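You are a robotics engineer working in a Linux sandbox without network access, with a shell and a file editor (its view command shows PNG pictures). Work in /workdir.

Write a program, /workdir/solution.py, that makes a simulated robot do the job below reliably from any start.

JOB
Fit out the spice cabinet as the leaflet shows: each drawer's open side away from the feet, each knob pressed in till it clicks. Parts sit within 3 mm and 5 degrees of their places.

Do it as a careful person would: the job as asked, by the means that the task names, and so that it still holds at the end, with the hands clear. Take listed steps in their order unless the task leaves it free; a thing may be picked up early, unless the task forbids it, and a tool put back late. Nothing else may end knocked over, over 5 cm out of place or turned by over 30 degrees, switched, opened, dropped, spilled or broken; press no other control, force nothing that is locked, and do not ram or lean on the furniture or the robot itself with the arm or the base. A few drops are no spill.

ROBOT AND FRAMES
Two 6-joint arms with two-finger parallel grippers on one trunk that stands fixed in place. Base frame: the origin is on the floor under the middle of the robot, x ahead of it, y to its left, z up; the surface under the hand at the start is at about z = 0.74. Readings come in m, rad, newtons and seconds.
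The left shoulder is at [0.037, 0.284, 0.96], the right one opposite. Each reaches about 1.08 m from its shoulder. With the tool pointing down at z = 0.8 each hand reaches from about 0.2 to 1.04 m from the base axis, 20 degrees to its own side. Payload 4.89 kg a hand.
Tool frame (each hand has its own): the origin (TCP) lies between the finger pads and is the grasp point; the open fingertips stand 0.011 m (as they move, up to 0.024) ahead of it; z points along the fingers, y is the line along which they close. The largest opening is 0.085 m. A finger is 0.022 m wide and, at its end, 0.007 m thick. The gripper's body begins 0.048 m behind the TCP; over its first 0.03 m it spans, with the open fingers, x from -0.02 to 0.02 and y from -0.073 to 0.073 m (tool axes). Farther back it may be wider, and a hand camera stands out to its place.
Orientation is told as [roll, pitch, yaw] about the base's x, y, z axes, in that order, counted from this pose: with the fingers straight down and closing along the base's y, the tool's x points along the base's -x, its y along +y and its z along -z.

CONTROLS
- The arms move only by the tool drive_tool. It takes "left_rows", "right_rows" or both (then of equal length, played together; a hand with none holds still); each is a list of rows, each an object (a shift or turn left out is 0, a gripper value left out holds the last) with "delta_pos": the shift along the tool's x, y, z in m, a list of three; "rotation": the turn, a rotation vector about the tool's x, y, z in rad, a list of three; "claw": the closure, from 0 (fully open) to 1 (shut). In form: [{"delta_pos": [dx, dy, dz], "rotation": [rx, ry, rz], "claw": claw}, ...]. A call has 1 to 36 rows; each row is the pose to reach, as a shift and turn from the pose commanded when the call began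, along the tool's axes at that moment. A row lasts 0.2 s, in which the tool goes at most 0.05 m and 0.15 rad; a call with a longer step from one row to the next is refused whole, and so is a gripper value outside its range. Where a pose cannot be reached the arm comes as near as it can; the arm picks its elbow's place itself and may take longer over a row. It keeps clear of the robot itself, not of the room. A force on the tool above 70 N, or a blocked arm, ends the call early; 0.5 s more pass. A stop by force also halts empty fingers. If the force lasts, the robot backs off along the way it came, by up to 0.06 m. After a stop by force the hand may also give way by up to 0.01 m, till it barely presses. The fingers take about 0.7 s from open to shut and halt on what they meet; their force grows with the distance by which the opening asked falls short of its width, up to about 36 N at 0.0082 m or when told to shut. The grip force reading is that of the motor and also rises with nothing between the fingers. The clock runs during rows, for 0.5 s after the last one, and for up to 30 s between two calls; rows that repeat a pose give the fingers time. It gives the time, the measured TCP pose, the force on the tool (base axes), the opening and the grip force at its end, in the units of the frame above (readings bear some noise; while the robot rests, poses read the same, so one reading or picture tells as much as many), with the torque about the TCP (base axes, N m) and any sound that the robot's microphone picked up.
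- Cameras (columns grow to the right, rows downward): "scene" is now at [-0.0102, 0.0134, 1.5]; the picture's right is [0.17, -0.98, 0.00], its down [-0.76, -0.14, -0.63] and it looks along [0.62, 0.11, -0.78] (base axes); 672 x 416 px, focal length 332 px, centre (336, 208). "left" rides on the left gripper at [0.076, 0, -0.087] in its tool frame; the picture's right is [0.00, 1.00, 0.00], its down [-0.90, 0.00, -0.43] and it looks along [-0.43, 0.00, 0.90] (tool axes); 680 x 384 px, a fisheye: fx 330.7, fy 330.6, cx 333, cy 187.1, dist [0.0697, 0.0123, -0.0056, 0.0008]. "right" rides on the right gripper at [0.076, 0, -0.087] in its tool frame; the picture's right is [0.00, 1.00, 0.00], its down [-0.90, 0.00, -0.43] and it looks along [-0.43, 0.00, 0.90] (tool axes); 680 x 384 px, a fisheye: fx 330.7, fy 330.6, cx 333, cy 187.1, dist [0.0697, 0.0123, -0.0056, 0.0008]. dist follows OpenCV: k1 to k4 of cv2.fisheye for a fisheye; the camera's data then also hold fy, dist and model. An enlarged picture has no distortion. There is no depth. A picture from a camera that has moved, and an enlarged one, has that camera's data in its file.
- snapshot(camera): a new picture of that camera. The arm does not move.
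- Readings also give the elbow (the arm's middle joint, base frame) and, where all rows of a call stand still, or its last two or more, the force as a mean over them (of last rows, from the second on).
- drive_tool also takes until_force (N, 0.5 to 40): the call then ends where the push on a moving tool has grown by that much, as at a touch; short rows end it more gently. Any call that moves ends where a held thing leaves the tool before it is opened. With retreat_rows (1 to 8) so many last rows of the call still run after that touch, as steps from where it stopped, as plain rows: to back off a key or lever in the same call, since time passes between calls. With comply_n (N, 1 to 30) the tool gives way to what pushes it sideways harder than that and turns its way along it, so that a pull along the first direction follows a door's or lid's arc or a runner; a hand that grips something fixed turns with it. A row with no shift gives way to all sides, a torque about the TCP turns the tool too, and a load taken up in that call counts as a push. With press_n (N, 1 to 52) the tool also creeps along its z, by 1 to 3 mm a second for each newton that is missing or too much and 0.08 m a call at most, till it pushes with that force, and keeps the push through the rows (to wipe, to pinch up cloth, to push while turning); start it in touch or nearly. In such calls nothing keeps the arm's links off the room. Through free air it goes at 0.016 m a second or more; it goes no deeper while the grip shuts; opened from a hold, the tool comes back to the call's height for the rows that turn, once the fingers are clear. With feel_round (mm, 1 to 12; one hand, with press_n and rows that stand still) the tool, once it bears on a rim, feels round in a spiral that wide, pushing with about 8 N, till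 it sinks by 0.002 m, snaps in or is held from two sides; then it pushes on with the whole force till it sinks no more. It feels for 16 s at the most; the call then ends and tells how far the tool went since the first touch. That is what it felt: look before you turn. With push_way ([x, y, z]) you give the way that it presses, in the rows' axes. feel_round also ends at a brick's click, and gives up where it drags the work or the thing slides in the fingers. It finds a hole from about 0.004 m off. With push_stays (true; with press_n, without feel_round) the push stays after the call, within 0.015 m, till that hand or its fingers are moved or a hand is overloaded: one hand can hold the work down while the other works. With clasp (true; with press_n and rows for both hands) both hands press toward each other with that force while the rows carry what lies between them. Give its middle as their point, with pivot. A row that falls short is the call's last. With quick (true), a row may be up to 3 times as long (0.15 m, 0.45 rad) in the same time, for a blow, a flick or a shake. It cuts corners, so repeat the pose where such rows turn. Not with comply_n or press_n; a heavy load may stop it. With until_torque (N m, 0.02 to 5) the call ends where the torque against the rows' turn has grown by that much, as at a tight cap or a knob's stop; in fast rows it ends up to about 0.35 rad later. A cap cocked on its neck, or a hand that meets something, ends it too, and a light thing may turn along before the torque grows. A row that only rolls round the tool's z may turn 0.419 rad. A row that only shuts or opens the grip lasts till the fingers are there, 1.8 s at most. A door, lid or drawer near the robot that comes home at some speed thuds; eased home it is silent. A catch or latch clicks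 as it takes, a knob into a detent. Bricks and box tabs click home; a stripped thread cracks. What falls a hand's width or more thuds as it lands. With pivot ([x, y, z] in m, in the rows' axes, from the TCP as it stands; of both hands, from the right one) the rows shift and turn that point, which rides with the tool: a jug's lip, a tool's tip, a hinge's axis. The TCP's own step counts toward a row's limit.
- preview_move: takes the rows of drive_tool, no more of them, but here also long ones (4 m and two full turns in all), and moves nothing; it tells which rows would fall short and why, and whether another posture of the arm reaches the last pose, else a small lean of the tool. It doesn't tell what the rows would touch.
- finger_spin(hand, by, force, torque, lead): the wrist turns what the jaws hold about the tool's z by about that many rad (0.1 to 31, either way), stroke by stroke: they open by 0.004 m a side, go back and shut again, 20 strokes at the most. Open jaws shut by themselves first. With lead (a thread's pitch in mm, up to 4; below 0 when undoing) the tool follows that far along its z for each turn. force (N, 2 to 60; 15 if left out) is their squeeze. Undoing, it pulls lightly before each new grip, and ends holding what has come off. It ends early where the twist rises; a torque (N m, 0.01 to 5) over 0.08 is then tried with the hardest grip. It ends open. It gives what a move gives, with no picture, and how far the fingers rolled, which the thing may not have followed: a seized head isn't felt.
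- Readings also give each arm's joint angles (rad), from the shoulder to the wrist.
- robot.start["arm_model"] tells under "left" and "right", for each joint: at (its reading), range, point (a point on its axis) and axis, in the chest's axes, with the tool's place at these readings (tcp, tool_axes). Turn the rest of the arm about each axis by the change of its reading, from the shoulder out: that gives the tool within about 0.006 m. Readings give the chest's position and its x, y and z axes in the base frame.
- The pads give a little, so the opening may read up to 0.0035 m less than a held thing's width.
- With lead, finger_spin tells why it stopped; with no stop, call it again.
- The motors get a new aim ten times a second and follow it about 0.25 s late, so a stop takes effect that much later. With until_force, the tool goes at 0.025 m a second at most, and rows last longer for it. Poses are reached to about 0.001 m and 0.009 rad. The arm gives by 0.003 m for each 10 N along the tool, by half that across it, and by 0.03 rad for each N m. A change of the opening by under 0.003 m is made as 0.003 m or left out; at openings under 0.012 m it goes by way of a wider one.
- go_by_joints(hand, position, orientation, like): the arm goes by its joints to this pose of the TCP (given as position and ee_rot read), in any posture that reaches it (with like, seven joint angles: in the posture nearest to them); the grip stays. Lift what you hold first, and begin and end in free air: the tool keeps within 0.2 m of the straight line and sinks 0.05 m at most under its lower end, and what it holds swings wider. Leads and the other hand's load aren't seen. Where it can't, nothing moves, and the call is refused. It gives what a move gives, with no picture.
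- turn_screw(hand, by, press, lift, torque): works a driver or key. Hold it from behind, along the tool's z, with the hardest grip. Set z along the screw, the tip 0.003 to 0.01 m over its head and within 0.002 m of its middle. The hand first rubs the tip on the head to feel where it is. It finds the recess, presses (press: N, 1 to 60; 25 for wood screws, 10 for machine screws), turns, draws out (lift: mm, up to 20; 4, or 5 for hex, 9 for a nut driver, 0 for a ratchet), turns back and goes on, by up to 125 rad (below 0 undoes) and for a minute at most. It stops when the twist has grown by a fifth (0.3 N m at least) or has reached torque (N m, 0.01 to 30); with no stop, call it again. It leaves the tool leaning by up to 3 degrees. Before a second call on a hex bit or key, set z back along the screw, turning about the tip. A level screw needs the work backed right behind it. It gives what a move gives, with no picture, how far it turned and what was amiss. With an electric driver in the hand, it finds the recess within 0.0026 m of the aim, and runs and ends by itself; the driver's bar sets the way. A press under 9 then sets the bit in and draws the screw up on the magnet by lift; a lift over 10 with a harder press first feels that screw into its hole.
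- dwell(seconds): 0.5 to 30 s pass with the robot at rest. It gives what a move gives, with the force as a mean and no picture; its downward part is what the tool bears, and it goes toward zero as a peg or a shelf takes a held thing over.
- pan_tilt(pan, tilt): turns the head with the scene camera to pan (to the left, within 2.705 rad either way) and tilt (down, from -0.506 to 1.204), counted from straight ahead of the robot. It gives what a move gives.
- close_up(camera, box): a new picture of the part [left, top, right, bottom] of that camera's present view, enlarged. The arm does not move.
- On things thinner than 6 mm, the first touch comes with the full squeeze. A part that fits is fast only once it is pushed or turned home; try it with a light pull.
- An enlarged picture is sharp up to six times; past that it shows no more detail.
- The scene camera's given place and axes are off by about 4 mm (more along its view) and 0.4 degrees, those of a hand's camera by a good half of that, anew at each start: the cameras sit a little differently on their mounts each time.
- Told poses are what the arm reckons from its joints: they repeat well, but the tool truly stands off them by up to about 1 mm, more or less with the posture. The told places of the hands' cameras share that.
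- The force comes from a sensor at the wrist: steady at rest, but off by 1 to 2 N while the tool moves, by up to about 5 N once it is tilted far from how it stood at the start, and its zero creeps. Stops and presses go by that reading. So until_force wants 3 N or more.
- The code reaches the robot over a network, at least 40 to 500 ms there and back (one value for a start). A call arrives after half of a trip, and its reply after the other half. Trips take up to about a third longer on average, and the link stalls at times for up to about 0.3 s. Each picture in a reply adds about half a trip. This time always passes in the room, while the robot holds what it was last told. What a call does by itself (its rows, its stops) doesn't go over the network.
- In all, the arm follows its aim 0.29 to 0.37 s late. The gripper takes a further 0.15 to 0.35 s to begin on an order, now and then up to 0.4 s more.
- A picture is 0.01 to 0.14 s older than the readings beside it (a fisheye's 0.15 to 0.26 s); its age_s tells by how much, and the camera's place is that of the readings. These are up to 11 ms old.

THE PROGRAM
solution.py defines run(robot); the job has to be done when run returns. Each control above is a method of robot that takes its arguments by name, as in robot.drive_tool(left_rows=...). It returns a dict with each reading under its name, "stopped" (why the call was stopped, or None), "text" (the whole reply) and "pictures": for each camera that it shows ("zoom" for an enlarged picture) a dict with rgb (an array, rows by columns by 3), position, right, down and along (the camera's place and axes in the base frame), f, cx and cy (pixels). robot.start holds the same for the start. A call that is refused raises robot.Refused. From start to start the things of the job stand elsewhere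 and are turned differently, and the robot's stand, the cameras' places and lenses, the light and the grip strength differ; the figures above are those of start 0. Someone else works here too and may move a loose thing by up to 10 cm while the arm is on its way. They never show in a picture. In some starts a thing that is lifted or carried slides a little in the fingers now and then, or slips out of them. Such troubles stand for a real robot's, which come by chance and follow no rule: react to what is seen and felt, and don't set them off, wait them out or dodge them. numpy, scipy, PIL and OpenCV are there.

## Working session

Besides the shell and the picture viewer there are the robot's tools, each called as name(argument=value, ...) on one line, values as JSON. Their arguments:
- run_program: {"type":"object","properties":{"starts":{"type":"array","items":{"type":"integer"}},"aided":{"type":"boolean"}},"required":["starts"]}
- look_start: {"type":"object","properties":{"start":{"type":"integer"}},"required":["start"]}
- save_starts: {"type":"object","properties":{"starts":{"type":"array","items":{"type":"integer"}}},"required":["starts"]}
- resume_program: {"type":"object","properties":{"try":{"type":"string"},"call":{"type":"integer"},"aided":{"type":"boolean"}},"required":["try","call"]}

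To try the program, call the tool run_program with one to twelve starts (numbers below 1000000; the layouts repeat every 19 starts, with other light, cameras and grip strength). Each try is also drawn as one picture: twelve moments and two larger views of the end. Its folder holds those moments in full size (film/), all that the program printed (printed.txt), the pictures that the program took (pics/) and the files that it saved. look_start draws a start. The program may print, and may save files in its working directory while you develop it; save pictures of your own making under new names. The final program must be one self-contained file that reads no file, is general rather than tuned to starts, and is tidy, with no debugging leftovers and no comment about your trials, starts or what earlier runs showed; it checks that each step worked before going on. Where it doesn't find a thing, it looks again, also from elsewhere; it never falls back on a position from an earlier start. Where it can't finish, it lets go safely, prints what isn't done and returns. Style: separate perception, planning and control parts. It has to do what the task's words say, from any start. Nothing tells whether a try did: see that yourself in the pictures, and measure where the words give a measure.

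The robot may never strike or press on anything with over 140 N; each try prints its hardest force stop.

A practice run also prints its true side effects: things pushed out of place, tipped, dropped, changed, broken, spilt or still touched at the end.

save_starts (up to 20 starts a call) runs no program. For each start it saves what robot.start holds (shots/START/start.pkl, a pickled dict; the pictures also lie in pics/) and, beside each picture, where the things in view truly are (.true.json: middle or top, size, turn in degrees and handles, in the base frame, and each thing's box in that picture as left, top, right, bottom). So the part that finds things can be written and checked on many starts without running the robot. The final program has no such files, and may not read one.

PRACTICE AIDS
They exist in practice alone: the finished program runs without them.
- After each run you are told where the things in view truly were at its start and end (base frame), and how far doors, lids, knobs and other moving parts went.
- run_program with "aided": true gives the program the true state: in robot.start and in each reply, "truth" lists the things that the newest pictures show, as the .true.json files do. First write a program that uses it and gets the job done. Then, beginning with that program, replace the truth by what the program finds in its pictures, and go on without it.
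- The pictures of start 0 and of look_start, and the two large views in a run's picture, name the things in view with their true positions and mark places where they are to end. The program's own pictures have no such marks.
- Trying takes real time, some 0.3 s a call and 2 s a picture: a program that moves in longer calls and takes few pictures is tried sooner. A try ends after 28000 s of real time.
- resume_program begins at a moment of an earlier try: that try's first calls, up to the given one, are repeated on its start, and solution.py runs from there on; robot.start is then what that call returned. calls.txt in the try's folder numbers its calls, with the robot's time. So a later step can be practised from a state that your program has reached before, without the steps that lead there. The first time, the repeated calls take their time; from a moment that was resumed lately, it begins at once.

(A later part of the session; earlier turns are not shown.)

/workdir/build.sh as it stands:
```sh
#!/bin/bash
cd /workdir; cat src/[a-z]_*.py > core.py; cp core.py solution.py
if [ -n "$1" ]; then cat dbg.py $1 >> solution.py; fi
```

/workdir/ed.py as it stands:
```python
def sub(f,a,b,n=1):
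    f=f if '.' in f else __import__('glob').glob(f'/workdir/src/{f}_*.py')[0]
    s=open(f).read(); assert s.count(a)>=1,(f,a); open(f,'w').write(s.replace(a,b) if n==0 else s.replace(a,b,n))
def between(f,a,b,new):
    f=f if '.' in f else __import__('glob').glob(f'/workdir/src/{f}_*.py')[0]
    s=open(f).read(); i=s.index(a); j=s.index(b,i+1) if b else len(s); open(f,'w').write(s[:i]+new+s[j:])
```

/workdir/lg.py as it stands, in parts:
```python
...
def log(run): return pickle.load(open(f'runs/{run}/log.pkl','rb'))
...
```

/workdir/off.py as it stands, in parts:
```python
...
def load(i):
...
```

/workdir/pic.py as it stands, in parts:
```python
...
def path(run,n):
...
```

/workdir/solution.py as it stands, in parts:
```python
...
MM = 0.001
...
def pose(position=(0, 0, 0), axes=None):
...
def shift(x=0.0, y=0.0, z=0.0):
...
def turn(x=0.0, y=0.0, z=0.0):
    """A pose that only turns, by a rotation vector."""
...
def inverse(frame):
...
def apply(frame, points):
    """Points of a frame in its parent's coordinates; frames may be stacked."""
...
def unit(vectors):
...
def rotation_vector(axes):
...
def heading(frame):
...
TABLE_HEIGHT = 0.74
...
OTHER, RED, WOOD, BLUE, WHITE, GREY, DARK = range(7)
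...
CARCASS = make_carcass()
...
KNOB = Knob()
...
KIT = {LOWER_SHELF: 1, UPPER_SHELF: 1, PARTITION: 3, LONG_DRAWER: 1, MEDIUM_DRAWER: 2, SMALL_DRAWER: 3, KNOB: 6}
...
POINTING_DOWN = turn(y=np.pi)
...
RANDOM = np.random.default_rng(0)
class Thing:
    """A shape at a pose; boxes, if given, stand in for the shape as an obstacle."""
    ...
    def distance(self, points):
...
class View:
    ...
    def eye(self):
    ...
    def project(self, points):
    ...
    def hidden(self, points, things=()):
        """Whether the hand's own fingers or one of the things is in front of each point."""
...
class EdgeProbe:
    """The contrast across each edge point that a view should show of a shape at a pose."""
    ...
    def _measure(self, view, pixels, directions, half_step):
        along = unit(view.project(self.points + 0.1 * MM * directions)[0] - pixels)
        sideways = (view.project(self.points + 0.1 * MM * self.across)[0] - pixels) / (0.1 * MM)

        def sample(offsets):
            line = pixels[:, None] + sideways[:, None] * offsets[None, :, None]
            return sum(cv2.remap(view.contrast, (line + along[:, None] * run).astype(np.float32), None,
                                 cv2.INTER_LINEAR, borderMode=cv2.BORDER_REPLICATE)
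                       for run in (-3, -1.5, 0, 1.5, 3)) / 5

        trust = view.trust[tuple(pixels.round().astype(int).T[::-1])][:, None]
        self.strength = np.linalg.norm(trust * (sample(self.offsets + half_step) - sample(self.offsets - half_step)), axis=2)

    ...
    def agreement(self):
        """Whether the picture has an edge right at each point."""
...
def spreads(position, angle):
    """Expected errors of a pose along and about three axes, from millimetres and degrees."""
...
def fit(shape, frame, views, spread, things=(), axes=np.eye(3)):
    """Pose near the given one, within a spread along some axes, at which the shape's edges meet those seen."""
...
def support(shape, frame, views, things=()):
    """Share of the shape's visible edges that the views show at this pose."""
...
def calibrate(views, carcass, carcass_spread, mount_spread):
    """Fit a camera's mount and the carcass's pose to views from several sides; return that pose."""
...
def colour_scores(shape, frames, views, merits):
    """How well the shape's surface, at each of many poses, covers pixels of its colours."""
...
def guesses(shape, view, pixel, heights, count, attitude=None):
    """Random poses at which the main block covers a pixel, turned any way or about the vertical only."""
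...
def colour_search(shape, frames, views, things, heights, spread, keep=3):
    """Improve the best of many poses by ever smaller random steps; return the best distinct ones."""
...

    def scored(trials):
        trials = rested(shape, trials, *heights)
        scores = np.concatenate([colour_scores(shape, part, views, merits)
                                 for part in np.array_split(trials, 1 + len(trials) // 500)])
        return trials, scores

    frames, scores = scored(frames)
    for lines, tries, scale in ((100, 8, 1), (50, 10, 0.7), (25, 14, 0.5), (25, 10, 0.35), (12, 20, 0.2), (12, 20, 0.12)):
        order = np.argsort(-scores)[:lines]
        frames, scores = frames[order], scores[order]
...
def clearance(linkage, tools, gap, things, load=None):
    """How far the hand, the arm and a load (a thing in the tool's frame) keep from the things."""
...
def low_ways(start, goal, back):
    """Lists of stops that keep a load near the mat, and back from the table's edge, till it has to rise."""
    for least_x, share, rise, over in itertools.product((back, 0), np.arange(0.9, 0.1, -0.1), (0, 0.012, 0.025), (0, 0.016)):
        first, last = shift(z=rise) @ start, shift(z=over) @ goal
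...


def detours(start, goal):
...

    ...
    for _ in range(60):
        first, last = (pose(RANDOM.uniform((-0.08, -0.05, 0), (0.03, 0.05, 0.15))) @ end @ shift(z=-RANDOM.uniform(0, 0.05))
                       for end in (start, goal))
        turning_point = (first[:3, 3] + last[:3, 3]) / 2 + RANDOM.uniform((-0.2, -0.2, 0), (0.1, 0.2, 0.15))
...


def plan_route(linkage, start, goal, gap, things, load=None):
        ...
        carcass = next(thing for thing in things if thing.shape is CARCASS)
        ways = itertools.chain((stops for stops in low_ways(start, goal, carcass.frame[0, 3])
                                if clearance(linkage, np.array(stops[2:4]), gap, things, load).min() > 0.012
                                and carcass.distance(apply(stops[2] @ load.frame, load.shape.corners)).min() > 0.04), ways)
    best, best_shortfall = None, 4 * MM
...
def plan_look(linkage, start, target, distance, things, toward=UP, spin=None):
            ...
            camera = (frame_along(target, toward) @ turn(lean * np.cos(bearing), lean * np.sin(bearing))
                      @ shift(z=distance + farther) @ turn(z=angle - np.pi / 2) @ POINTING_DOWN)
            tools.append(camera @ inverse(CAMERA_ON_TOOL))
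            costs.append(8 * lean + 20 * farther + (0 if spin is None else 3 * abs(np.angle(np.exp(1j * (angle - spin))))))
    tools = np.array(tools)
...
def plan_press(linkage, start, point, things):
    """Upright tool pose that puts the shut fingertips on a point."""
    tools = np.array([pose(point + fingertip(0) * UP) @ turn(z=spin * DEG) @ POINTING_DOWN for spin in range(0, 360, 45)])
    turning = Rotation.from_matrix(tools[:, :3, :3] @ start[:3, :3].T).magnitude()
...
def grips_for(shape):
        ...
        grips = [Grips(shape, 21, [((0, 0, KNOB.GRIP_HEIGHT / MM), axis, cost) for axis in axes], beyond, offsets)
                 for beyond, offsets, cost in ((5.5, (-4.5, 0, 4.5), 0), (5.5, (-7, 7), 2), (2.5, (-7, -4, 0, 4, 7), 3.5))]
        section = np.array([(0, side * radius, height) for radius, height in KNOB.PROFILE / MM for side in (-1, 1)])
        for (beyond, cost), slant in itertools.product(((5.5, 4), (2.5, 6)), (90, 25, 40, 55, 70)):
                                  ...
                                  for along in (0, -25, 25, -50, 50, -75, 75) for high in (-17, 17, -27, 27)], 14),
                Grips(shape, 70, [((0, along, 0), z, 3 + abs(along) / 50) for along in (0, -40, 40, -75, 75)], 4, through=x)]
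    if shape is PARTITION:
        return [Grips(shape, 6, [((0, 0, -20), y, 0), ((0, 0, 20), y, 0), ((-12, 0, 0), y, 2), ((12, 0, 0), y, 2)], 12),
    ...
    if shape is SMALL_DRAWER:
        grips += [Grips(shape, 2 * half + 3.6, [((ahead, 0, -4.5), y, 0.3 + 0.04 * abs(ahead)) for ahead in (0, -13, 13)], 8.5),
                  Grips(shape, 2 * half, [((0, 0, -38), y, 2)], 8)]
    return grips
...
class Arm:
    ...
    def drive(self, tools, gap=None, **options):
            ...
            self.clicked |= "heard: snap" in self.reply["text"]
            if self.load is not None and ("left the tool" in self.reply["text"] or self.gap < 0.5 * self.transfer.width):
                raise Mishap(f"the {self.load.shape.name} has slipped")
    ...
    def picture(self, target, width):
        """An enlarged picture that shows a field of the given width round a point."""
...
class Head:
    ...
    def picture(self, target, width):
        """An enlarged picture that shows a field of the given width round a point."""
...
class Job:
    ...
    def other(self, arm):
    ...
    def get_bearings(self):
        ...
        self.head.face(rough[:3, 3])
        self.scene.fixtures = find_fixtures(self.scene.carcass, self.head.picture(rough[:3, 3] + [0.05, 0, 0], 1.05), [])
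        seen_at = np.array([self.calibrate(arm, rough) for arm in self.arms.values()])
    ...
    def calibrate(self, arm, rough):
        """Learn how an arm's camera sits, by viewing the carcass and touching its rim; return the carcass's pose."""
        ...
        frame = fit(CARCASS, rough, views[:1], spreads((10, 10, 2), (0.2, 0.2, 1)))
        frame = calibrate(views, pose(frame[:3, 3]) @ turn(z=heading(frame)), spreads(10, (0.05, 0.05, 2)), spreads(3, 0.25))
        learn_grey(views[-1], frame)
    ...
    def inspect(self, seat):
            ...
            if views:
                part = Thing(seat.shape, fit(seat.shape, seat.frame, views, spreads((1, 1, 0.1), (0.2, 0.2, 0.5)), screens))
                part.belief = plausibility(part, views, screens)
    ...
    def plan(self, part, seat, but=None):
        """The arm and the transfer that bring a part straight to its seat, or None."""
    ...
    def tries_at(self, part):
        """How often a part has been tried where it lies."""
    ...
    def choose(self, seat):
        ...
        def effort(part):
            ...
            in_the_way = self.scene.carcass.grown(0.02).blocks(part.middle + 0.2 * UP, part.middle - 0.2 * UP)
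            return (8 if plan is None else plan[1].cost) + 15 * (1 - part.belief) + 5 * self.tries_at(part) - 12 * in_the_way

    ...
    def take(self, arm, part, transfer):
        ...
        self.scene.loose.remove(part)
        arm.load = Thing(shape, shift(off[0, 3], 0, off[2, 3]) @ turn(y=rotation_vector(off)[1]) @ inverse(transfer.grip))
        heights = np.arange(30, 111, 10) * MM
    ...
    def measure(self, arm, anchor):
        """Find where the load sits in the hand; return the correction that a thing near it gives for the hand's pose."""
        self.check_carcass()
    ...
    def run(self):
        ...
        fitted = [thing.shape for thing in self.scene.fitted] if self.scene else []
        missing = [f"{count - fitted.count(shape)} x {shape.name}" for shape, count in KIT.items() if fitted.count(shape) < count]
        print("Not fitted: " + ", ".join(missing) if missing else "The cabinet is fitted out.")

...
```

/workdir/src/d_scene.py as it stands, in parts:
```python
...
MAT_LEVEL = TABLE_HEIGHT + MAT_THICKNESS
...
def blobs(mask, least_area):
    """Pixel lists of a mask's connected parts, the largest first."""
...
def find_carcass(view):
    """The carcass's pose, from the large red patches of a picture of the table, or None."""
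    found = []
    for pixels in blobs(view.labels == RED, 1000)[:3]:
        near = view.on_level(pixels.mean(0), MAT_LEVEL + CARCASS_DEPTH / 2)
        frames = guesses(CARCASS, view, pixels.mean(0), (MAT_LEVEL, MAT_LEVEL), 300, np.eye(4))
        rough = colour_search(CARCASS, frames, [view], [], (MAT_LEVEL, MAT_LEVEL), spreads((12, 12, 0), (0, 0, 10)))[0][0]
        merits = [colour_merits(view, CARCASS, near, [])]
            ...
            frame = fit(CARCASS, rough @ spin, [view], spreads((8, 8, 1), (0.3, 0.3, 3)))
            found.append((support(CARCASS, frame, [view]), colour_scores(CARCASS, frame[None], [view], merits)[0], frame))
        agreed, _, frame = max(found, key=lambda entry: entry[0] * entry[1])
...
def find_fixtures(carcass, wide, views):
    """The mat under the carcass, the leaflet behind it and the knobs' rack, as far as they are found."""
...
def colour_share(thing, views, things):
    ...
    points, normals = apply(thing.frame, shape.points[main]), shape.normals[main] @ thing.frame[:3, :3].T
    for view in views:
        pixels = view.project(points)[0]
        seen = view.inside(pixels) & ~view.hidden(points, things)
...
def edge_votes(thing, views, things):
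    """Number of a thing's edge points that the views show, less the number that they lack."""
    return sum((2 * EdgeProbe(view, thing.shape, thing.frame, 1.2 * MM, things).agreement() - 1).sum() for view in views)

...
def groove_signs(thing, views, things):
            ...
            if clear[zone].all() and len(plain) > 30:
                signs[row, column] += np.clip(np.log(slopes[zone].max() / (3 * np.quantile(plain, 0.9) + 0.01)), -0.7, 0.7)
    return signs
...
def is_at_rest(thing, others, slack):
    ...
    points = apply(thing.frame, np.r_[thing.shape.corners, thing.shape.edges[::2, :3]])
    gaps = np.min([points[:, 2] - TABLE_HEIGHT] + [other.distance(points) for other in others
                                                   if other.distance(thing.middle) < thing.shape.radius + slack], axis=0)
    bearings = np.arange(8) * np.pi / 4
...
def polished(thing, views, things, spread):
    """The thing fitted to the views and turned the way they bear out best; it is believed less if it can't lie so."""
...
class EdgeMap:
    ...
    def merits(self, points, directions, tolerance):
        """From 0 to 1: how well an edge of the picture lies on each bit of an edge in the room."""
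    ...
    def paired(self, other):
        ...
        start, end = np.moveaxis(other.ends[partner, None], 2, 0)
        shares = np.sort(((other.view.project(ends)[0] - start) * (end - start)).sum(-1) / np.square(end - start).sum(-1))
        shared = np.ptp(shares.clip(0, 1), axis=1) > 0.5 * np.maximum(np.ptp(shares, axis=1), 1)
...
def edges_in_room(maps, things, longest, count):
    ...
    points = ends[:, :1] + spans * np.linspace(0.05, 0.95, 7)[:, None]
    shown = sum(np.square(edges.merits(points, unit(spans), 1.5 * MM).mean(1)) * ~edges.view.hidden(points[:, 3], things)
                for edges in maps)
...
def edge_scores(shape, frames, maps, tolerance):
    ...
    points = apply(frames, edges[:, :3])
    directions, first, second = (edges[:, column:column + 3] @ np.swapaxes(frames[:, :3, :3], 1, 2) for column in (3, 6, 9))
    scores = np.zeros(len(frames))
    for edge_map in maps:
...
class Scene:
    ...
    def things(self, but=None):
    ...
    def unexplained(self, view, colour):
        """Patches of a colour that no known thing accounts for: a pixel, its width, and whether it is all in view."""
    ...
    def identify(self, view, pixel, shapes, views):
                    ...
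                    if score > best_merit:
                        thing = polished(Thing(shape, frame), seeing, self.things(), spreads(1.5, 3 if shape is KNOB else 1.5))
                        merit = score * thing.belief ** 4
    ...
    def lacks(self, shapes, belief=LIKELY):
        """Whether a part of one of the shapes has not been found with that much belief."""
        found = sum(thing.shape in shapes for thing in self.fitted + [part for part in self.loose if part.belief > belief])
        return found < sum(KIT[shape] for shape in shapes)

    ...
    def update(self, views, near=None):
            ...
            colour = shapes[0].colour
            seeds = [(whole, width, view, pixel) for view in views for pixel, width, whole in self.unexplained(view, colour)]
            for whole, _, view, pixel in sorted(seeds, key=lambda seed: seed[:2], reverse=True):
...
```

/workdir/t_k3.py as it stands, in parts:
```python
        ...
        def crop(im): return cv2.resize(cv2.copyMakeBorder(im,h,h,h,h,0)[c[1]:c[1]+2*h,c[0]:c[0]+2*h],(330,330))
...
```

```bash
cd /workdir; mkdir -p old/src8; cp src/*.py old/src8/; python3 - <<'E'
from ed import *
sub('c','''        self.strength = np.linalg.norm(trust * (sample(self.offsets + half_step) - sample(self.offsets - half_step)), axis=2)''','''        change = sample(self.offsets + half_step) - sample(self.offsets - half_step)
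        self.strength = np.linalg.norm(trust * change, axis=2)''')
sub('c','''(25, 10, 0.35), (12, 20, 0.2)''','''(25, 10, 0.35),
                                (12, 20, 0.2)''')
sub('d','''        frames = guesses(CARCASS, view, pixels.mean(0), (MAT_LEVEL, MAT_LEVEL), 300, np.eye(4))
        rough = colour_search(CARCASS, frames, [view], [], (MAT_LEVEL, MAT_LEVEL), ''','''        frames = guesses(CARCASS, view, pixels.mean(0), levels, 300, np.eye(4))
        rough = colour_search(CARCASS, frames, [view], [], levels, ''')
sub('d','''    found = []
    for pixels in blobs(view.labels == RED''','''    found, levels = [], (MAT_LEVEL, MAT_LEVEL)
    for pixels in blobs(view.labels == RED''')
sub('d','''            found.append((support(CARCASS, frame, [view]), colour_scores(CARCASS, frame[None], [view], merits)[0], frame))''','''            colours = colour_scores(CARCASS, frame[None], [view], merits)[0]
            found.append((support(CARCASS, frame, [view]), colours, frame))''')
sub('d','''    return sum((2 * EdgeProbe(view, thing.shape, thing.frame, 1.2 * MM, things).agreement() - 1).sum() for view in views)''','''    probes = (EdgeProbe(view, thing.shape, thing.frame, 1.2 * MM, things) for view in views)
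    return sum((2 * probe.agreement() - 1).sum() for probe in probes)''')
sub('d','''                signs[row, column] += np.clip(np.log(slopes[zone].max() / (3 * np.quantile(plain, 0.9) + 0.01)), -0.7, 0.7)''','''                standing_out = slopes[zone].max() / (3 * np.quantile(plain, 0.9) + 0.01)
                signs[row, column] += np.clip(np.log(standing_out), -0.7, 0.7)''')
sub('d','''    gaps = np.min([points[:, 2] - TABLE_HEIGHT] + [other.distance(points) for other in others
                                                   if other.distance(thing.middle) < thing.shape.radius + slack], axis=0)''','''    near = [other for other in others if other.distance(thing.middle) < thing.shape.radius + slack]
    gaps = np.min([points[:, 2] - TABLE_HEIGHT] + [other.distance(points) for other in near], axis=0)''')
sub('d','''        shares = np.sort(((other.view.project(ends)[0] - start) * (end - start)).sum(-1) / np.square(end - start).sum(-1))''','''        span = end - start
        shares = np.sort(((other.view.project(ends)[0] - start) * span).sum(-1) / np.square(span).sum(-1))''')
sub('d''','''    shown = sum(np.square(edges.merits(points, unit(spans), 1.5 * MM).mean(1)) * ~edges.view.hidden(points[:, 3], things)''','''    shown = sum(edges.merits(points, unit(spans), 1.5 * MM).mean(1) ** 2 * ~edges.view.hidden(points[:, 3], things)''')
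sub('d','''    directions, first, second = (edges[:, column:column + 3] @ np.swapaxes(frames[:, :3, :3], 1, 2) for column in (3, 6, 9))''','''    directions, first, second = (edges[:, column:column + 3] @ np.swapaxes(frames[:, :3, :3], 1, 2)
                                 for column in (3, 6, 9))''')
sub('d','''                        thing = polished(Thing(shape, frame), seeing, self.things(), spreads(1.5, 3 if shape is KNOB else 1.5))''','''                        play = spreads(1.5, 3 if shape is KNOB else 1.5)
                        thing = polished(Thing(shape, frame), seeing, self.things(), play)''')
sub('d','''        found = sum(thing.shape in shapes for thing in self.fitted + [part for part in self.loose if part.belief > belief])
        return found < sum''','''        found = self.fitted + [part for part in self.loose if part.belief > belief]
        return sum(thing.shape in shapes for thing in found) < sum''')
sub('d','''for view in views for pixel, width, whole in self.unexplained(view, colour)]''','''for view in views
                     for pixel, width, whole in self.unexplained(view, colour)]''')
sub('f','''    for least_x, share, rise, over in itertools.product((back, 0), np.arange(0.9, 0.1, -0.1), (0, 0.012, 0.025), (0, 0.016)):''','''    shares, rises = np.arange(0.9, 0.1, -0.1), (0, 0.012, 0.025)
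    for least_x, share, rise, over in itertools.product((back, 0), shares, rises, (0, 0.016)):''')
sub('f','''(0.03, 0.05, 0.15))) @ end @ shift(z=-RANDOM.uniform(0, 0.05))
                       for end in (start, goal))''','''(0.03, 0.05, 0.15))) @ end
                       @ shift(z=-RANDOM.uniform(0, 0.05)) for end in (start, goal))''')
sub('f','''        ways = itertools.chain((stops for stops in low_ways(start, goal, carcass.frame[0, 3])
                                if clearance(linkage, np.array(stops[2:4]), gap, things, load).min() > 0.012
                                and carcass.distance(apply(stops[2] @ load.frame, load.shape.corners)).min() > 0.04), ways)''','''        low = (stops for stops in low_ways(start, goal, carcass.frame[0, 3])
               if clearance(linkage, np.array(stops[2:4]), gap, things, load).min() > 0.012
               and carcass.distance(apply(stops[2] @ load.frame, load.shape.corners)).min() > 0.04)
        ways = itertools.chain(low, ways)''')
sub('f','''            costs.append(8 * lean + 20 * farther + (0 if spin is None else 3 * abs(np.angle(np.exp(1j * (angle - spin))))))''','''            askew = 0 if spin is None else abs(np.angle(np.exp(1j * (angle - spin))))
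            costs.append(8 * lean + 20 * farther + 3 * askew)''')
sub('f','''@ POINTING_DOWN for spin in range(0, 360, 45)])''','''@ POINTING_DOWN
                      for spin in range(0, 360, 45)])''')
sub('f','''(5.5, (-7, 7), 2), (2.5,''','''(5.5, (-7, 7), 2),
                                               (2.5,''')
sub('f','''3 + abs(along) / 50) for along in (0, -40, 40, -75, 75)], 4, through=x)]''','''3 + abs(along) / 50)
                                  for along in (0, -40, 40, -75, 75)], 4, through=x)]''')
sub('f','''0.3 + 0.04 * abs(ahead)) for ahead in (0, -13, 13)], 8.5),''','''0.3 + 0.04 * abs(ahead))
                                                for ahead in (0, -13, 13)], 8.5),''')
sub('g','''            if self.load is not None and ("left the tool" in self.reply["text"] or self.gap < 0.5 * self.transfer.width):''','''            gone = "left the tool" in self.reply["text"]
            if self.load is not None and (gone or self.gap < 0.5 * self.transfer.width):''')
sub('h','''        self.scene.fixtures = find_fixtures(self.scene.carcass, self.head.picture(rough[:3, 3] + [0.05, 0, 0], 1.05), [])''','''        wide = self.head.picture(rough[:3, 3] + [0.05, 0, 0], 1.05)
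        self.scene.fixtures = find_fixtures(self.scene.carcass, wide, [])''')
sub('h','''        frame = calibrate(views, pose(frame[:3, 3]) @ turn(z=heading(frame)), spreads(10, (0.05, 0.05, 2)), spreads(3, 0.25))''','''        level = pose(frame[:3, 3]) @ turn(z=heading(frame))
        frame = calibrate(views, level, spreads(10, (0.05, 0.05, 2)), spreads(3, 0.25))''')
sub('h','''                part = Thing(seat.shape, fit(seat.shape, seat.frame, views, spreads((1, 1, 0.1), (0.2, 0.2, 0.5)), screens))''','''                play = spreads((1, 1, 0.1), (0.2, 0.2, 0.5))
                part = Thing(seat.shape, fit(seat.shape, seat.frame, views, play, screens))''')
sub('h','''            return (8 if plan is None else plan[1].cost) + 15 * (1 - part.belief) + 5 * self.tries_at(part) - 12 * in_the_way''','''            doubt = 15 * (1 - part.belief) + 5 * self.tries_at(part)
            return (8 if plan is None else plan[1].cost) + doubt - 12 * in_the_way''')
sub('h','''        arm.load = Thing(shape, shift(off[0, 3], 0, off[2, 3]) @ turn(y=rotation_vector(off)[1]) @ inverse(transfer.grip))''','''        between_pads = shift(off[0, 3], 0, off[2, 3]) @ turn(y=rotation_vector(off)[1])
        arm.load = Thing(shape, between_pads @ inverse(transfer.grip))''')
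sub('h','''return the correction that a thing near it gives for the hand's pose.''','''return the correction that a thing near it gives the hand's pose.''')
sub('h','''for shape, count in KIT.items() if fitted.count(shape) < count]''','''for shape, count in KIT.items()
                   if fitted.count(shape) < count]''')
E
./build.sh; awk 'length>120{print FILENAME":"FNR":"$0}' src/*.py; sed -n '/^class EdgeMap/,/^def edge_scores/p' src/d_scene.py | grep -n "span" ; export OMP_NUM_THREADS=1; python3 t8.py | tail -3; python3 t_sv2.py 1 018_start5; tail -22 solution.py; wc solution.py
```

```text
35:        span = end - start
36:        shares = np.sort(((other.view.project(ends)[0] - start) * span).sum(-1) / np.square(span).sum(-1))
48:    spans = ends[:, 1:] - ends[:, :1]
49:    points = ends[:, :1] + spans * np.linspace(0.05, 0.95, 7)[:, None]
50:    shown = sum(edges.merits(points, unit(spans), 1.5 * MM).mean(1) ** 2 * ~edges.view.hidden(points[:, 3], things)
53:    for index in np.argsort(-np.sqrt(np.linalg.norm(spans[:, 0], axis=1)) * np.square(shown))[:500]:
one-groove shelf [574.0,-176.0,783.0] tilt0 yaw0 c0.3 w10 pick15 place15 rel0 goal[501.0,100.0,790.0] 0.11409585
partition [496.0,-246.0,784.0] tilt0 yaw-179 c0.3 w6 pick15 place15 rel0 goal[529.0,99.0,790.0] 0.11323595999999991
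small drawer [625.0,373.0,786.0] tilt0 yaw-1 c1.0 w60 pick0 place0 rel8 goal[585.0,35.0,834.0] 0.28752084999999994
        yield [Seat(KNOB, seat.part, np.eye(4)) for seat in seats]

    def assemble(self):
        for seats in self.steps():
            for seat in seats + seats:
                self.fill(seat)
            if any(seat.part is None for seat in seats):
                return

    def run(self):
        if any(self.works(self.get_bearings) for _ in range(3)):
            self.assemble()
        for arm in self.arms.values():
            self.works(self.park, arm)
        fitted = [thing.shape for thing in self.scene.fitted] if self.scene else []
        missing = [f"{count - fitted.count(shape)} x {shape.name}" for shape, count in KIT.items()
                   if fitted.count(shape) < count]
        print("Not fitted: " + ", ".join(missing) if missing else "The cabinet is fitted out.")


def run(robot):
    Job(robot).run()
  2533  16244 134117 solution.py
Traceback (most recent call last):
  File "/workdir/t_sv2.py", line 12, in <module>
    for seed in eval(sys.argv[1]):
                ~~~~^^^^^^^^^^^^^
TypeError: 'int' object is not iterable
```

```bash
cd /workdir; ls; ./build.sh; wc -l solution.py; python3 -c "import ast;ast.parse(open('solution.py').read())"; ls tries 2>/dev/null | tail -5; ls -d */ | head -30
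```

```text
body.py
build.sh
col.py
core.py
dbg.py
dev.py
e1.py
ed.py
fit0.py
fit1.py
fit2.py
lg.py
lib0.py
meas1.py
meas2.py
meas3.py
mont.py
off.py
old
oldcore
pic.py
pics
res.sh
runs
shots
solution.py
src
st.py
start0
t1.py
t2.py
t3.py
t4.py
t5.py
t6.py
t7.py
t8.py
t_cal.py
t_car.py
t_chroma.py
t_col.py
t_det.py
t_fix.py
t_gr.py
t_ik.py
t_k.py
t_k2.py
t_k3.py
t_leaf.py
t_meas.py
t_noise.py
t_pl.py
t_plan.py
t_plan2.py
t_rev.py
t_route.py
t_self.py
t_self2.py
t_slide.py
t_sup.py
t_sv.py
t_sv2.py
t_tb.py
t_tb2.py
t_tb3.py
t_wh.py
tmp
tr.sh
x0.py
x1.py
x2.py
x3.py
x4.py
x5.py
x6.py
x7.py
x8.py
2533 solution.py
old/
oldcore/
pics/
runs/
shots/
src/
start0/
tmp/
```

run_program(starts=[19,20,21,22])

```text
start 19: the program ran to its end; ended at 1587 s after 875 calls; force stops 0; side effects: none; picture: runs/023_start19/film.png
truly, at the start (base frame, m): three-groove shelf middle [0.685, -0.225, 0.784], turned -90.0 degrees; one-groove shelf middle [0.625, -0.225, 0.784], turned -90.0 degrees; partition middle [0.545, -0.155, 0.784], turned -90.0 degrees; partition middle [0.545, -0.225, 0.784], turned -90.0 degrees; partition middle [0.545, -0.295, 0.784], turned -90.0 degrees; small spice drawer middle [0.675, 0.418, 0.787], turned -90.0 degrees; small spice drawer middle [0.675, 0.325, 0.787], turned -90.0 degrees; small spice drawer middle [0.773, 0.214, 0.764], turned 91.0 degrees; medium spice drawer middle [0.577, 0.299, 0.787], turned 136.0 degrees; medium spice drawer middle [0.428, 0.221, 0.787], turned 95.0 degrees; long spice drawer middle [0.435, 0.386, 0.787], turned 68.0 degrees; peg knob middle [0.421, -0.117, 0.76], turned -84.0 degrees; peg knob middle [0.424, -0.004, 0.76], turned 86.0 degrees; peg knob middle [0.49, -0.246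, 0.76], turned -36.0 degrees; peg knob middle [0.486, -0.111, 0.76], turned -41.0 degrees; peg knob middle [0.545, -0.094, 0.76], turned 175.0 degrees
truly, at the end (base frame, m): three-groove shelf middle [0.608, 0.05, 0.79], turned -90.0 degrees; one-groove shelf middle [0.552, 0.05, 0.79], turned -90.0 degrees; partition middle [0.636, 0.082, 0.79], turned 90.0 degrees; partition middle [0.637, 0.018, 0.79], turned 90.0 degrees; partition middle [0.58, 0.05, 0.79], turned -90.0 degrees; small spice drawer middle [0.636, -0.014, 0.795], turned -90.0 degrees; small spice drawer middle [0.636, 0.114, 0.795], turned -90.0 degrees; small spice drawer middle [0.636, 0.049, 0.795], turned -90.0 degrees; medium spice drawer middle [0.581, 0.002, 0.795], turned -90.0 degrees; medium spice drawer middle [0.581, 0.097, 0.795], turned -90.0 degrees; long spice drawer middle [0.524, 0.05, 0.795], turned -90.0 degrees; peg knob middle [0.636, 0.049, 0.841], turned -84.0 degrees; peg knob middle [0.636, 0.114, 0.841], turned -36.0 degrees; peg knob middle [0.581, 0.097, 0.841], turned -123.0 degrees; peg knob middle [0.581, 0.002, 0.841], turned -113.0 degrees; peg knob middle [0.524, 0.05, 0.841], turned -113.0 degrees
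the left arm fell short
The cabinet is fitted out.

start 20: the program ran to its end; ended at 1633 s after 888 calls; force stops 0; side effects: none; picture: runs/023_start20/film.png
truly, at the start (base frame, m): three-groove shelf middle [0.635, -0.175, 0.784], turned -90.0 degrees; one-groove shelf middle [0.575, -0.175, 0.784], turned -90.0 degrees; partition middle [0.495, -0.105, 0.784], turned -90.0 degrees; partition middle [0.495, -0.175, 0.784], turned -90.0 degrees; partition middle [0.495, -0.245, 0.784], turned -90.0 degrees; small spice drawer middle [0.625, 0.468, 0.787], turned -90.0 degrees; small spice drawer middle [0.625, 0.375, 0.787], turned -90.0 degrees; small spice drawer middle [0.698, 0.052, 0.785], turned -150.0 degrees; medium spice drawer middle [0.495, 0.384, 0.787], turned -35.0 degrees; medium spice drawer middle [0.531, 0.276, 0.787], turned -8.0 degrees; long spice drawer middle [0.391, 0.368, 0.787], turned -93.0 degrees; peg knob middle [0.384, 0.156, 0.76], turned -46.0 degrees; peg knob middle [0.372, -0.157, 0.76], turned -60.0 degrees; peg knob middle [0.367, 0.005, 0.76], turned -3.0 degrees; peg knob middle [0.368, -0.202, 0.76], turned -46.0 degrees; peg knob middle [0.41, -0.237, 0.767], turned -90.0 degrees
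truly, at the end (base frame, m): three-groove shelf middle [0.558, 0.1, 0.79], turned -90.0 degrees; one-groove shelf middle [0.502, 0.1, 0.79], turned -90.0 degrees; partition middle [0.586, 0.132, 0.79], turned -90.0 degrees; partition middle [0.53, 0.1, 0.79], turned -90.0 degrees; partition middle [0.586, 0.068, 0.79], turned 90.0 degrees; small spice drawer middle [0.587, 0.164, 0.795], turned -90.0 degrees; small spice drawer middle [0.587, 0.101, 0.795], turned -90.0 degrees; small spice drawer middle [0.587, 0.037, 0.795], turned -90.0 degrees; medium spice drawer middle [0.531, 0.052, 0.795], turned -90.0 degrees; medium spice drawer middle [0.53, 0.149, 0.795], turned -90.0 degrees; long spice drawer middle [0.474, 0.1, 0.795], turned -90.0 degrees; peg knob middle [0.531, 0.052, 0.841], turned 49.0 degrees; peg knob middle [0.587, 0.101, 0.841], turned -24.0 degrees; peg knob middle [0.587, 0.164, 0.841], turned -41.0 degrees; peg knob middle [0.53, 0.149, 0.841], turned -38.0 degrees; peg knob middle [0.587, 0.037, 0.841], turned -95.0 degrees
the partition has slipped
the knob has slipped
The cabinet is fitted out.

start 21: the program ran to its end; ended at 1409 s after 864 calls; force stops 0; side effects: none; picture: runs/023_start21/film.png
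truly, at the start (base frame, m): three-groove shelf middle [0.635, -0.275, 0.784], turned -90.0 degrees; one-groove shelf middle [0.575, -0.275, 0.784], turned -90.0 degrees; partition middle [0.495, -0.205, 0.784], turned -90.0 degrees; partition middle [0.495, -0.275, 0.784], turned -90.0 degrees; partition middle [0.495, -0.345, 0.784], turned -90.0 degrees; small spice drawer middle [0.625, 0.368, 0.787], turned -90.0 degrees; small spice drawer middle [0.625, 0.275, 0.787], turned -90.0 degrees; small spice drawer middle [0.73, -0.049, 0.785], turned 174.0 degrees; medium spice drawer middle [0.525, 0.34, 0.787], turned -90.0 degrees; medium spice drawer middle [0.532, 0.17, 0.787], turned 171.0 degrees; long spice drawer middle [0.393, 0.32, 0.787], turned -103.0 degrees; peg knob middle [0.36, -0.318, 0.76], turned -40.0 degrees; peg knob middle [0.397, 0.02, 0.76], turned -163.0 degrees; peg knob middle [0.371, -0.166, 0.76], turned 106.0 degrees; peg knob middle [0.384, -0.256, 0.76], turned -93.0 degrees; peg knob middle [0.372, -0.116, 0.76], turned -40.0 degrees
truly, at the end (base frame, m): three-groove shelf middle [0.558, 0.0, 0.79], turned -90.0 degrees; one-groove shelf middle [0.502, 0.0, 0.79], turned -90.0 degrees; partition middle [0.586, -0.032, 0.79], turned -90.0 degrees; partition middle [0.587, 0.032, 0.79], turned -90.0 degrees; partition middle [0.53, 0.0, 0.79], turned 90.0 degrees; small spice drawer middle [0.586, -0.063, 0.795], turned -90.0 degrees; small spice drawer middle [0.586, 0.063, 0.795], turned -90.0 degrees; small spice drawer middle [0.587, -0.001, 0.795], turned -90.0 degrees; medium spice drawer middle [0.53, -0.049, 0.795], turned -90.0 degrees; medium spice drawer middle [0.53, 0.047, 0.795], turned -90.0 degrees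; long spice drawer middle [0.474, 0.0, 0.795], turned -90.0 degrees; peg knob middle [0.586, 0.063, 0.841], turned -40.0 degrees; peg knob middle [0.53, 0.047, 0.841], turned 24.0 degrees; peg knob middle [0.53, -0.049, 0.841], turned -92.0 degrees; peg knob middle [0.474, 0.0, 0.841], turned -120.0 degrees; peg knob middle [0.587, -0.001, 0.841], turned -27.0 degrees
the medium drawer has slipped
The cabinet is fitted out.

start 22: the program ran to its end; ended at 1466 s after 844 calls; force stops 0; side effects: none; picture: runs/023_start22/film.png
truly, at the start (base frame, m): three-groove shelf middle [0.735, -0.225, 0.784], turned -90.0 degrees; one-groove shelf middle [0.675, -0.225, 0.784], turned -90.0 degrees; partition middle [0.595, -0.155, 0.784], turned -90.0 degrees; partition middle [0.595, -0.225, 0.784], turned -90.0 degrees; partition middle [0.595, -0.295, 0.784], turned -90.0 degrees; small spice drawer middle [0.725, 0.418, 0.787], turned -90.0 degrees; small spice drawer middle [0.725, 0.325, 0.787], turned -90.0 degrees; small spice drawer middle [0.813, 0.194, 0.778], turned -90.0 degrees; medium spice drawer middle [0.625, 0.39, 0.787], turned -90.0 degrees; medium spice drawer middle [0.636, 0.277, 0.787], turned 127.0 degrees; long spice drawer middle [0.525, 0.315, 0.787], turned -90.0 degrees; peg knob middle [0.654, -0.091, 0.76], turned 52.0 degrees; peg knob middle [0.482, -0.086, 0.76], turned -7.0 degrees; peg knob middle [0.539, -0.272, 0.758], turned 21.0 degrees; peg knob middle [0.547, -0.092, 0.758], turned 22.0 degrees; peg knob middle [0.476, -0.279, 0.76], turned 38.0 degrees
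truly, at the end (base frame, m): three-groove shelf middle [0.658, 0.05, 0.79], turned -90.0 degrees; one-groove shelf middle [0.602, 0.05, 0.79], turned -90.0 degrees; partition middle [0.686, 0.082, 0.79], turned 90.0 degrees; partition middle [0.686, 0.018, 0.79], turned -89.0 degrees; partition middle [0.63, 0.05, 0.79], turned 90.0 degrees; small spice drawer middle [0.687, -0.014, 0.795], turned -90.0 degrees; small spice drawer middle [0.687, 0.114, 0.795], turned -90.0 degrees; small spice drawer middle [0.686, 0.049, 0.795], turned -90.0 degrees; medium spice drawer middle [0.63, 0.002, 0.795], turned -90.0 degrees; medium spice drawer middle [0.63, 0.098, 0.795], turned -90.0 degrees; long spice drawer middle [0.574, 0.05, 0.795], turned -90.0 degrees; peg knob middle [0.686, 0.049, 0.841], turned -58.0 degrees; peg knob middle [0.63, 0.098, 0.841], turned -27.0 degrees; peg knob middle [0.687, 0.114, 0.841], turned -46.0 degrees; peg knob middle [0.63, 0.002, 0.841], turned 33.0 degrees; peg knob middle [0.574, 0.05, 0.841], turned -39.0 degrees
the fingers met something on their way to the knob
The cabinet is fitted out.
```

```bash
cd /workdir; ls runs/023_start19 runs/023_start19/film; python3 -c "
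from PIL import Image
im=Image.open('runs/023_start19/film.png');print(im.size)"; ls runs/023_start19/pics | tail -5
```

```text
runs/023_start19:
calls.txt
film
film.png
pics
printed.txt
solution.py

runs/023_start19/film:
00_0s.png
01_38s.png
02_78s.png
03_170s.png
04_262s.png
05_367s.png
06_563s.png
07_742s.png
08_916s.png
09_1131s.png
10_1322s.png
11_1587s.png
(1280, 1000)
916_zoom.png
917_zoom.json
917_zoom.png
934_zoom.json
934_zoom.png
```

View /workdir/runs/023_start19/film.png

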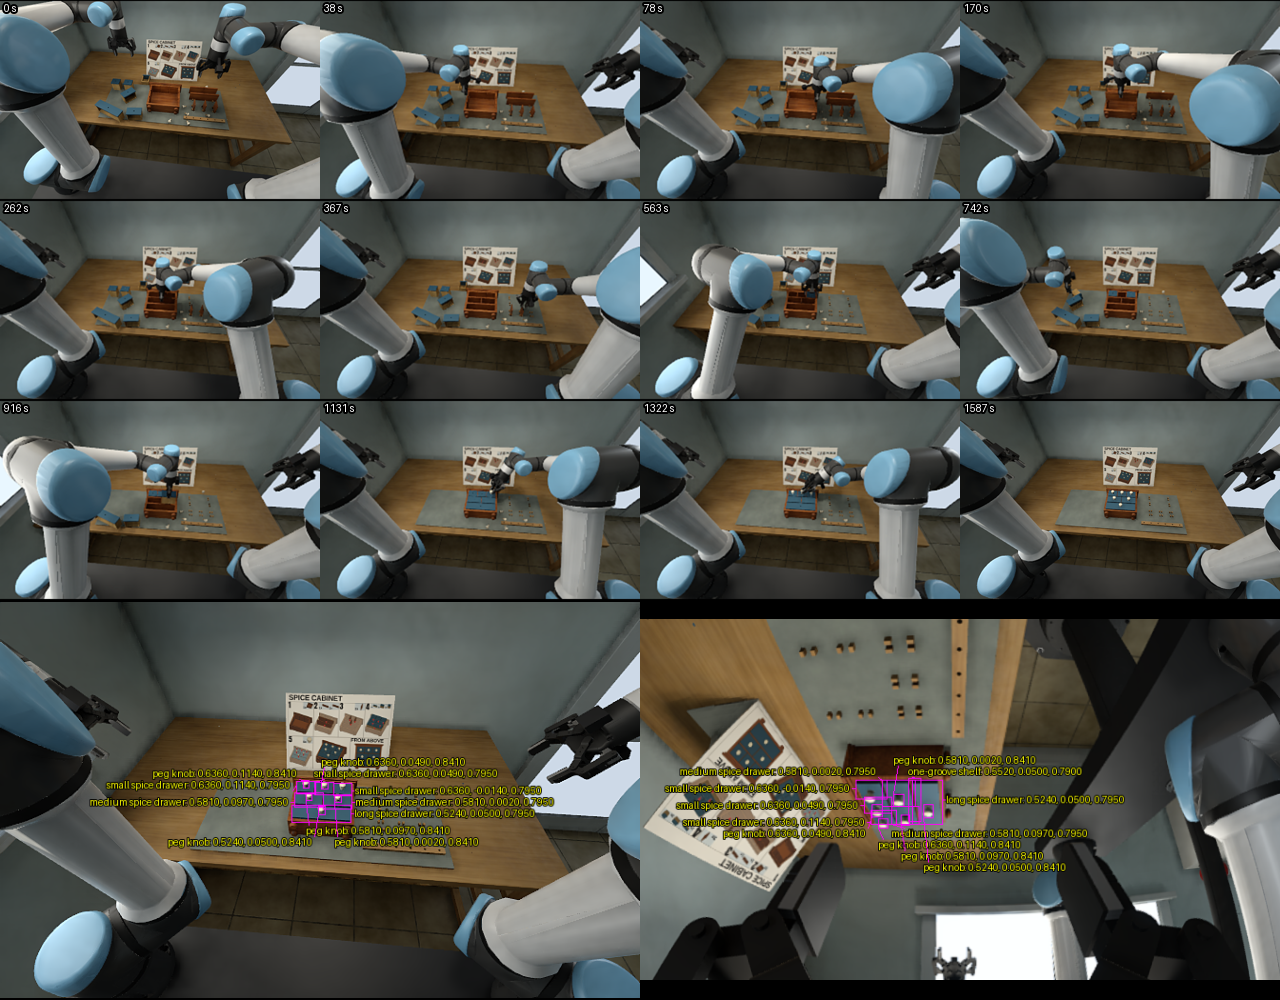

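```bash
cd /workdir; cat > endm.py <<'E'
import sys,glob,os,re
from PIL import Image,ImageDraw
runs=sys.argv[1:]
W=340
rows=[]
for r in runs:
    f=sorted(glob.glob(f'runs/{r}/film/*.png'))[-1]
    a=Image.open(f).convert('RGB')
    ps=sorted(glob.glob(f'runs/{r}/pics/*.png'),key=lambda p:int(os.path.basename(p).split('_')[0]))
    b=Image.open(ps[-1]).convert('RGB')
    w,h=a.size
    a=a.crop((int(w*.3),int(h*.3),int(w*.7),int(h*.75))).resize((W,int(W*h*.45/(w*.4))),Image.LANCZOS)
    b=b.resize((W,int(W*b.size[1]/b.size[0])),Image.LANCZOS)
    ImageDraw.Draw(a).text((3,3),r,fill=(255,255,0)); ImageDraw.Draw(b).text((3,3),os.path.basename(ps[-1]),fill=(255,255,0))
    rows.append((a,b))
n=min(4,len(rows)); H=rows[0][0].size[1]+max(b.size[1] for a,b in rows)
out=Image.new('RGB',(W*n,H*((len(rows)+n-1)//n)))
for i,(a,b) in enumerate(rows):
    x,y=W*(i%n),H*(i//n)
    out.paste(a,(x,y)); out.paste(b,(x,y+a.size[1]))
out.save('tmp/v.png'); print(out.size)
E
python3 endm.py 023_start19 023_start20 023_start21 023_start22; for s in 19 20 21 22; do grep -ci snap runs/023_start$s/calls.txt; done; tail -5 runs/023_start19/calls.txt
```

```text
(1360, 579)
2
2
2
2
871 1577.4 s drive_tool
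872 1579.2 s drive_tool
873 1579.4 s close_up
874 1584.1 s drive_tool
875 1586.8 s drive_tool
```

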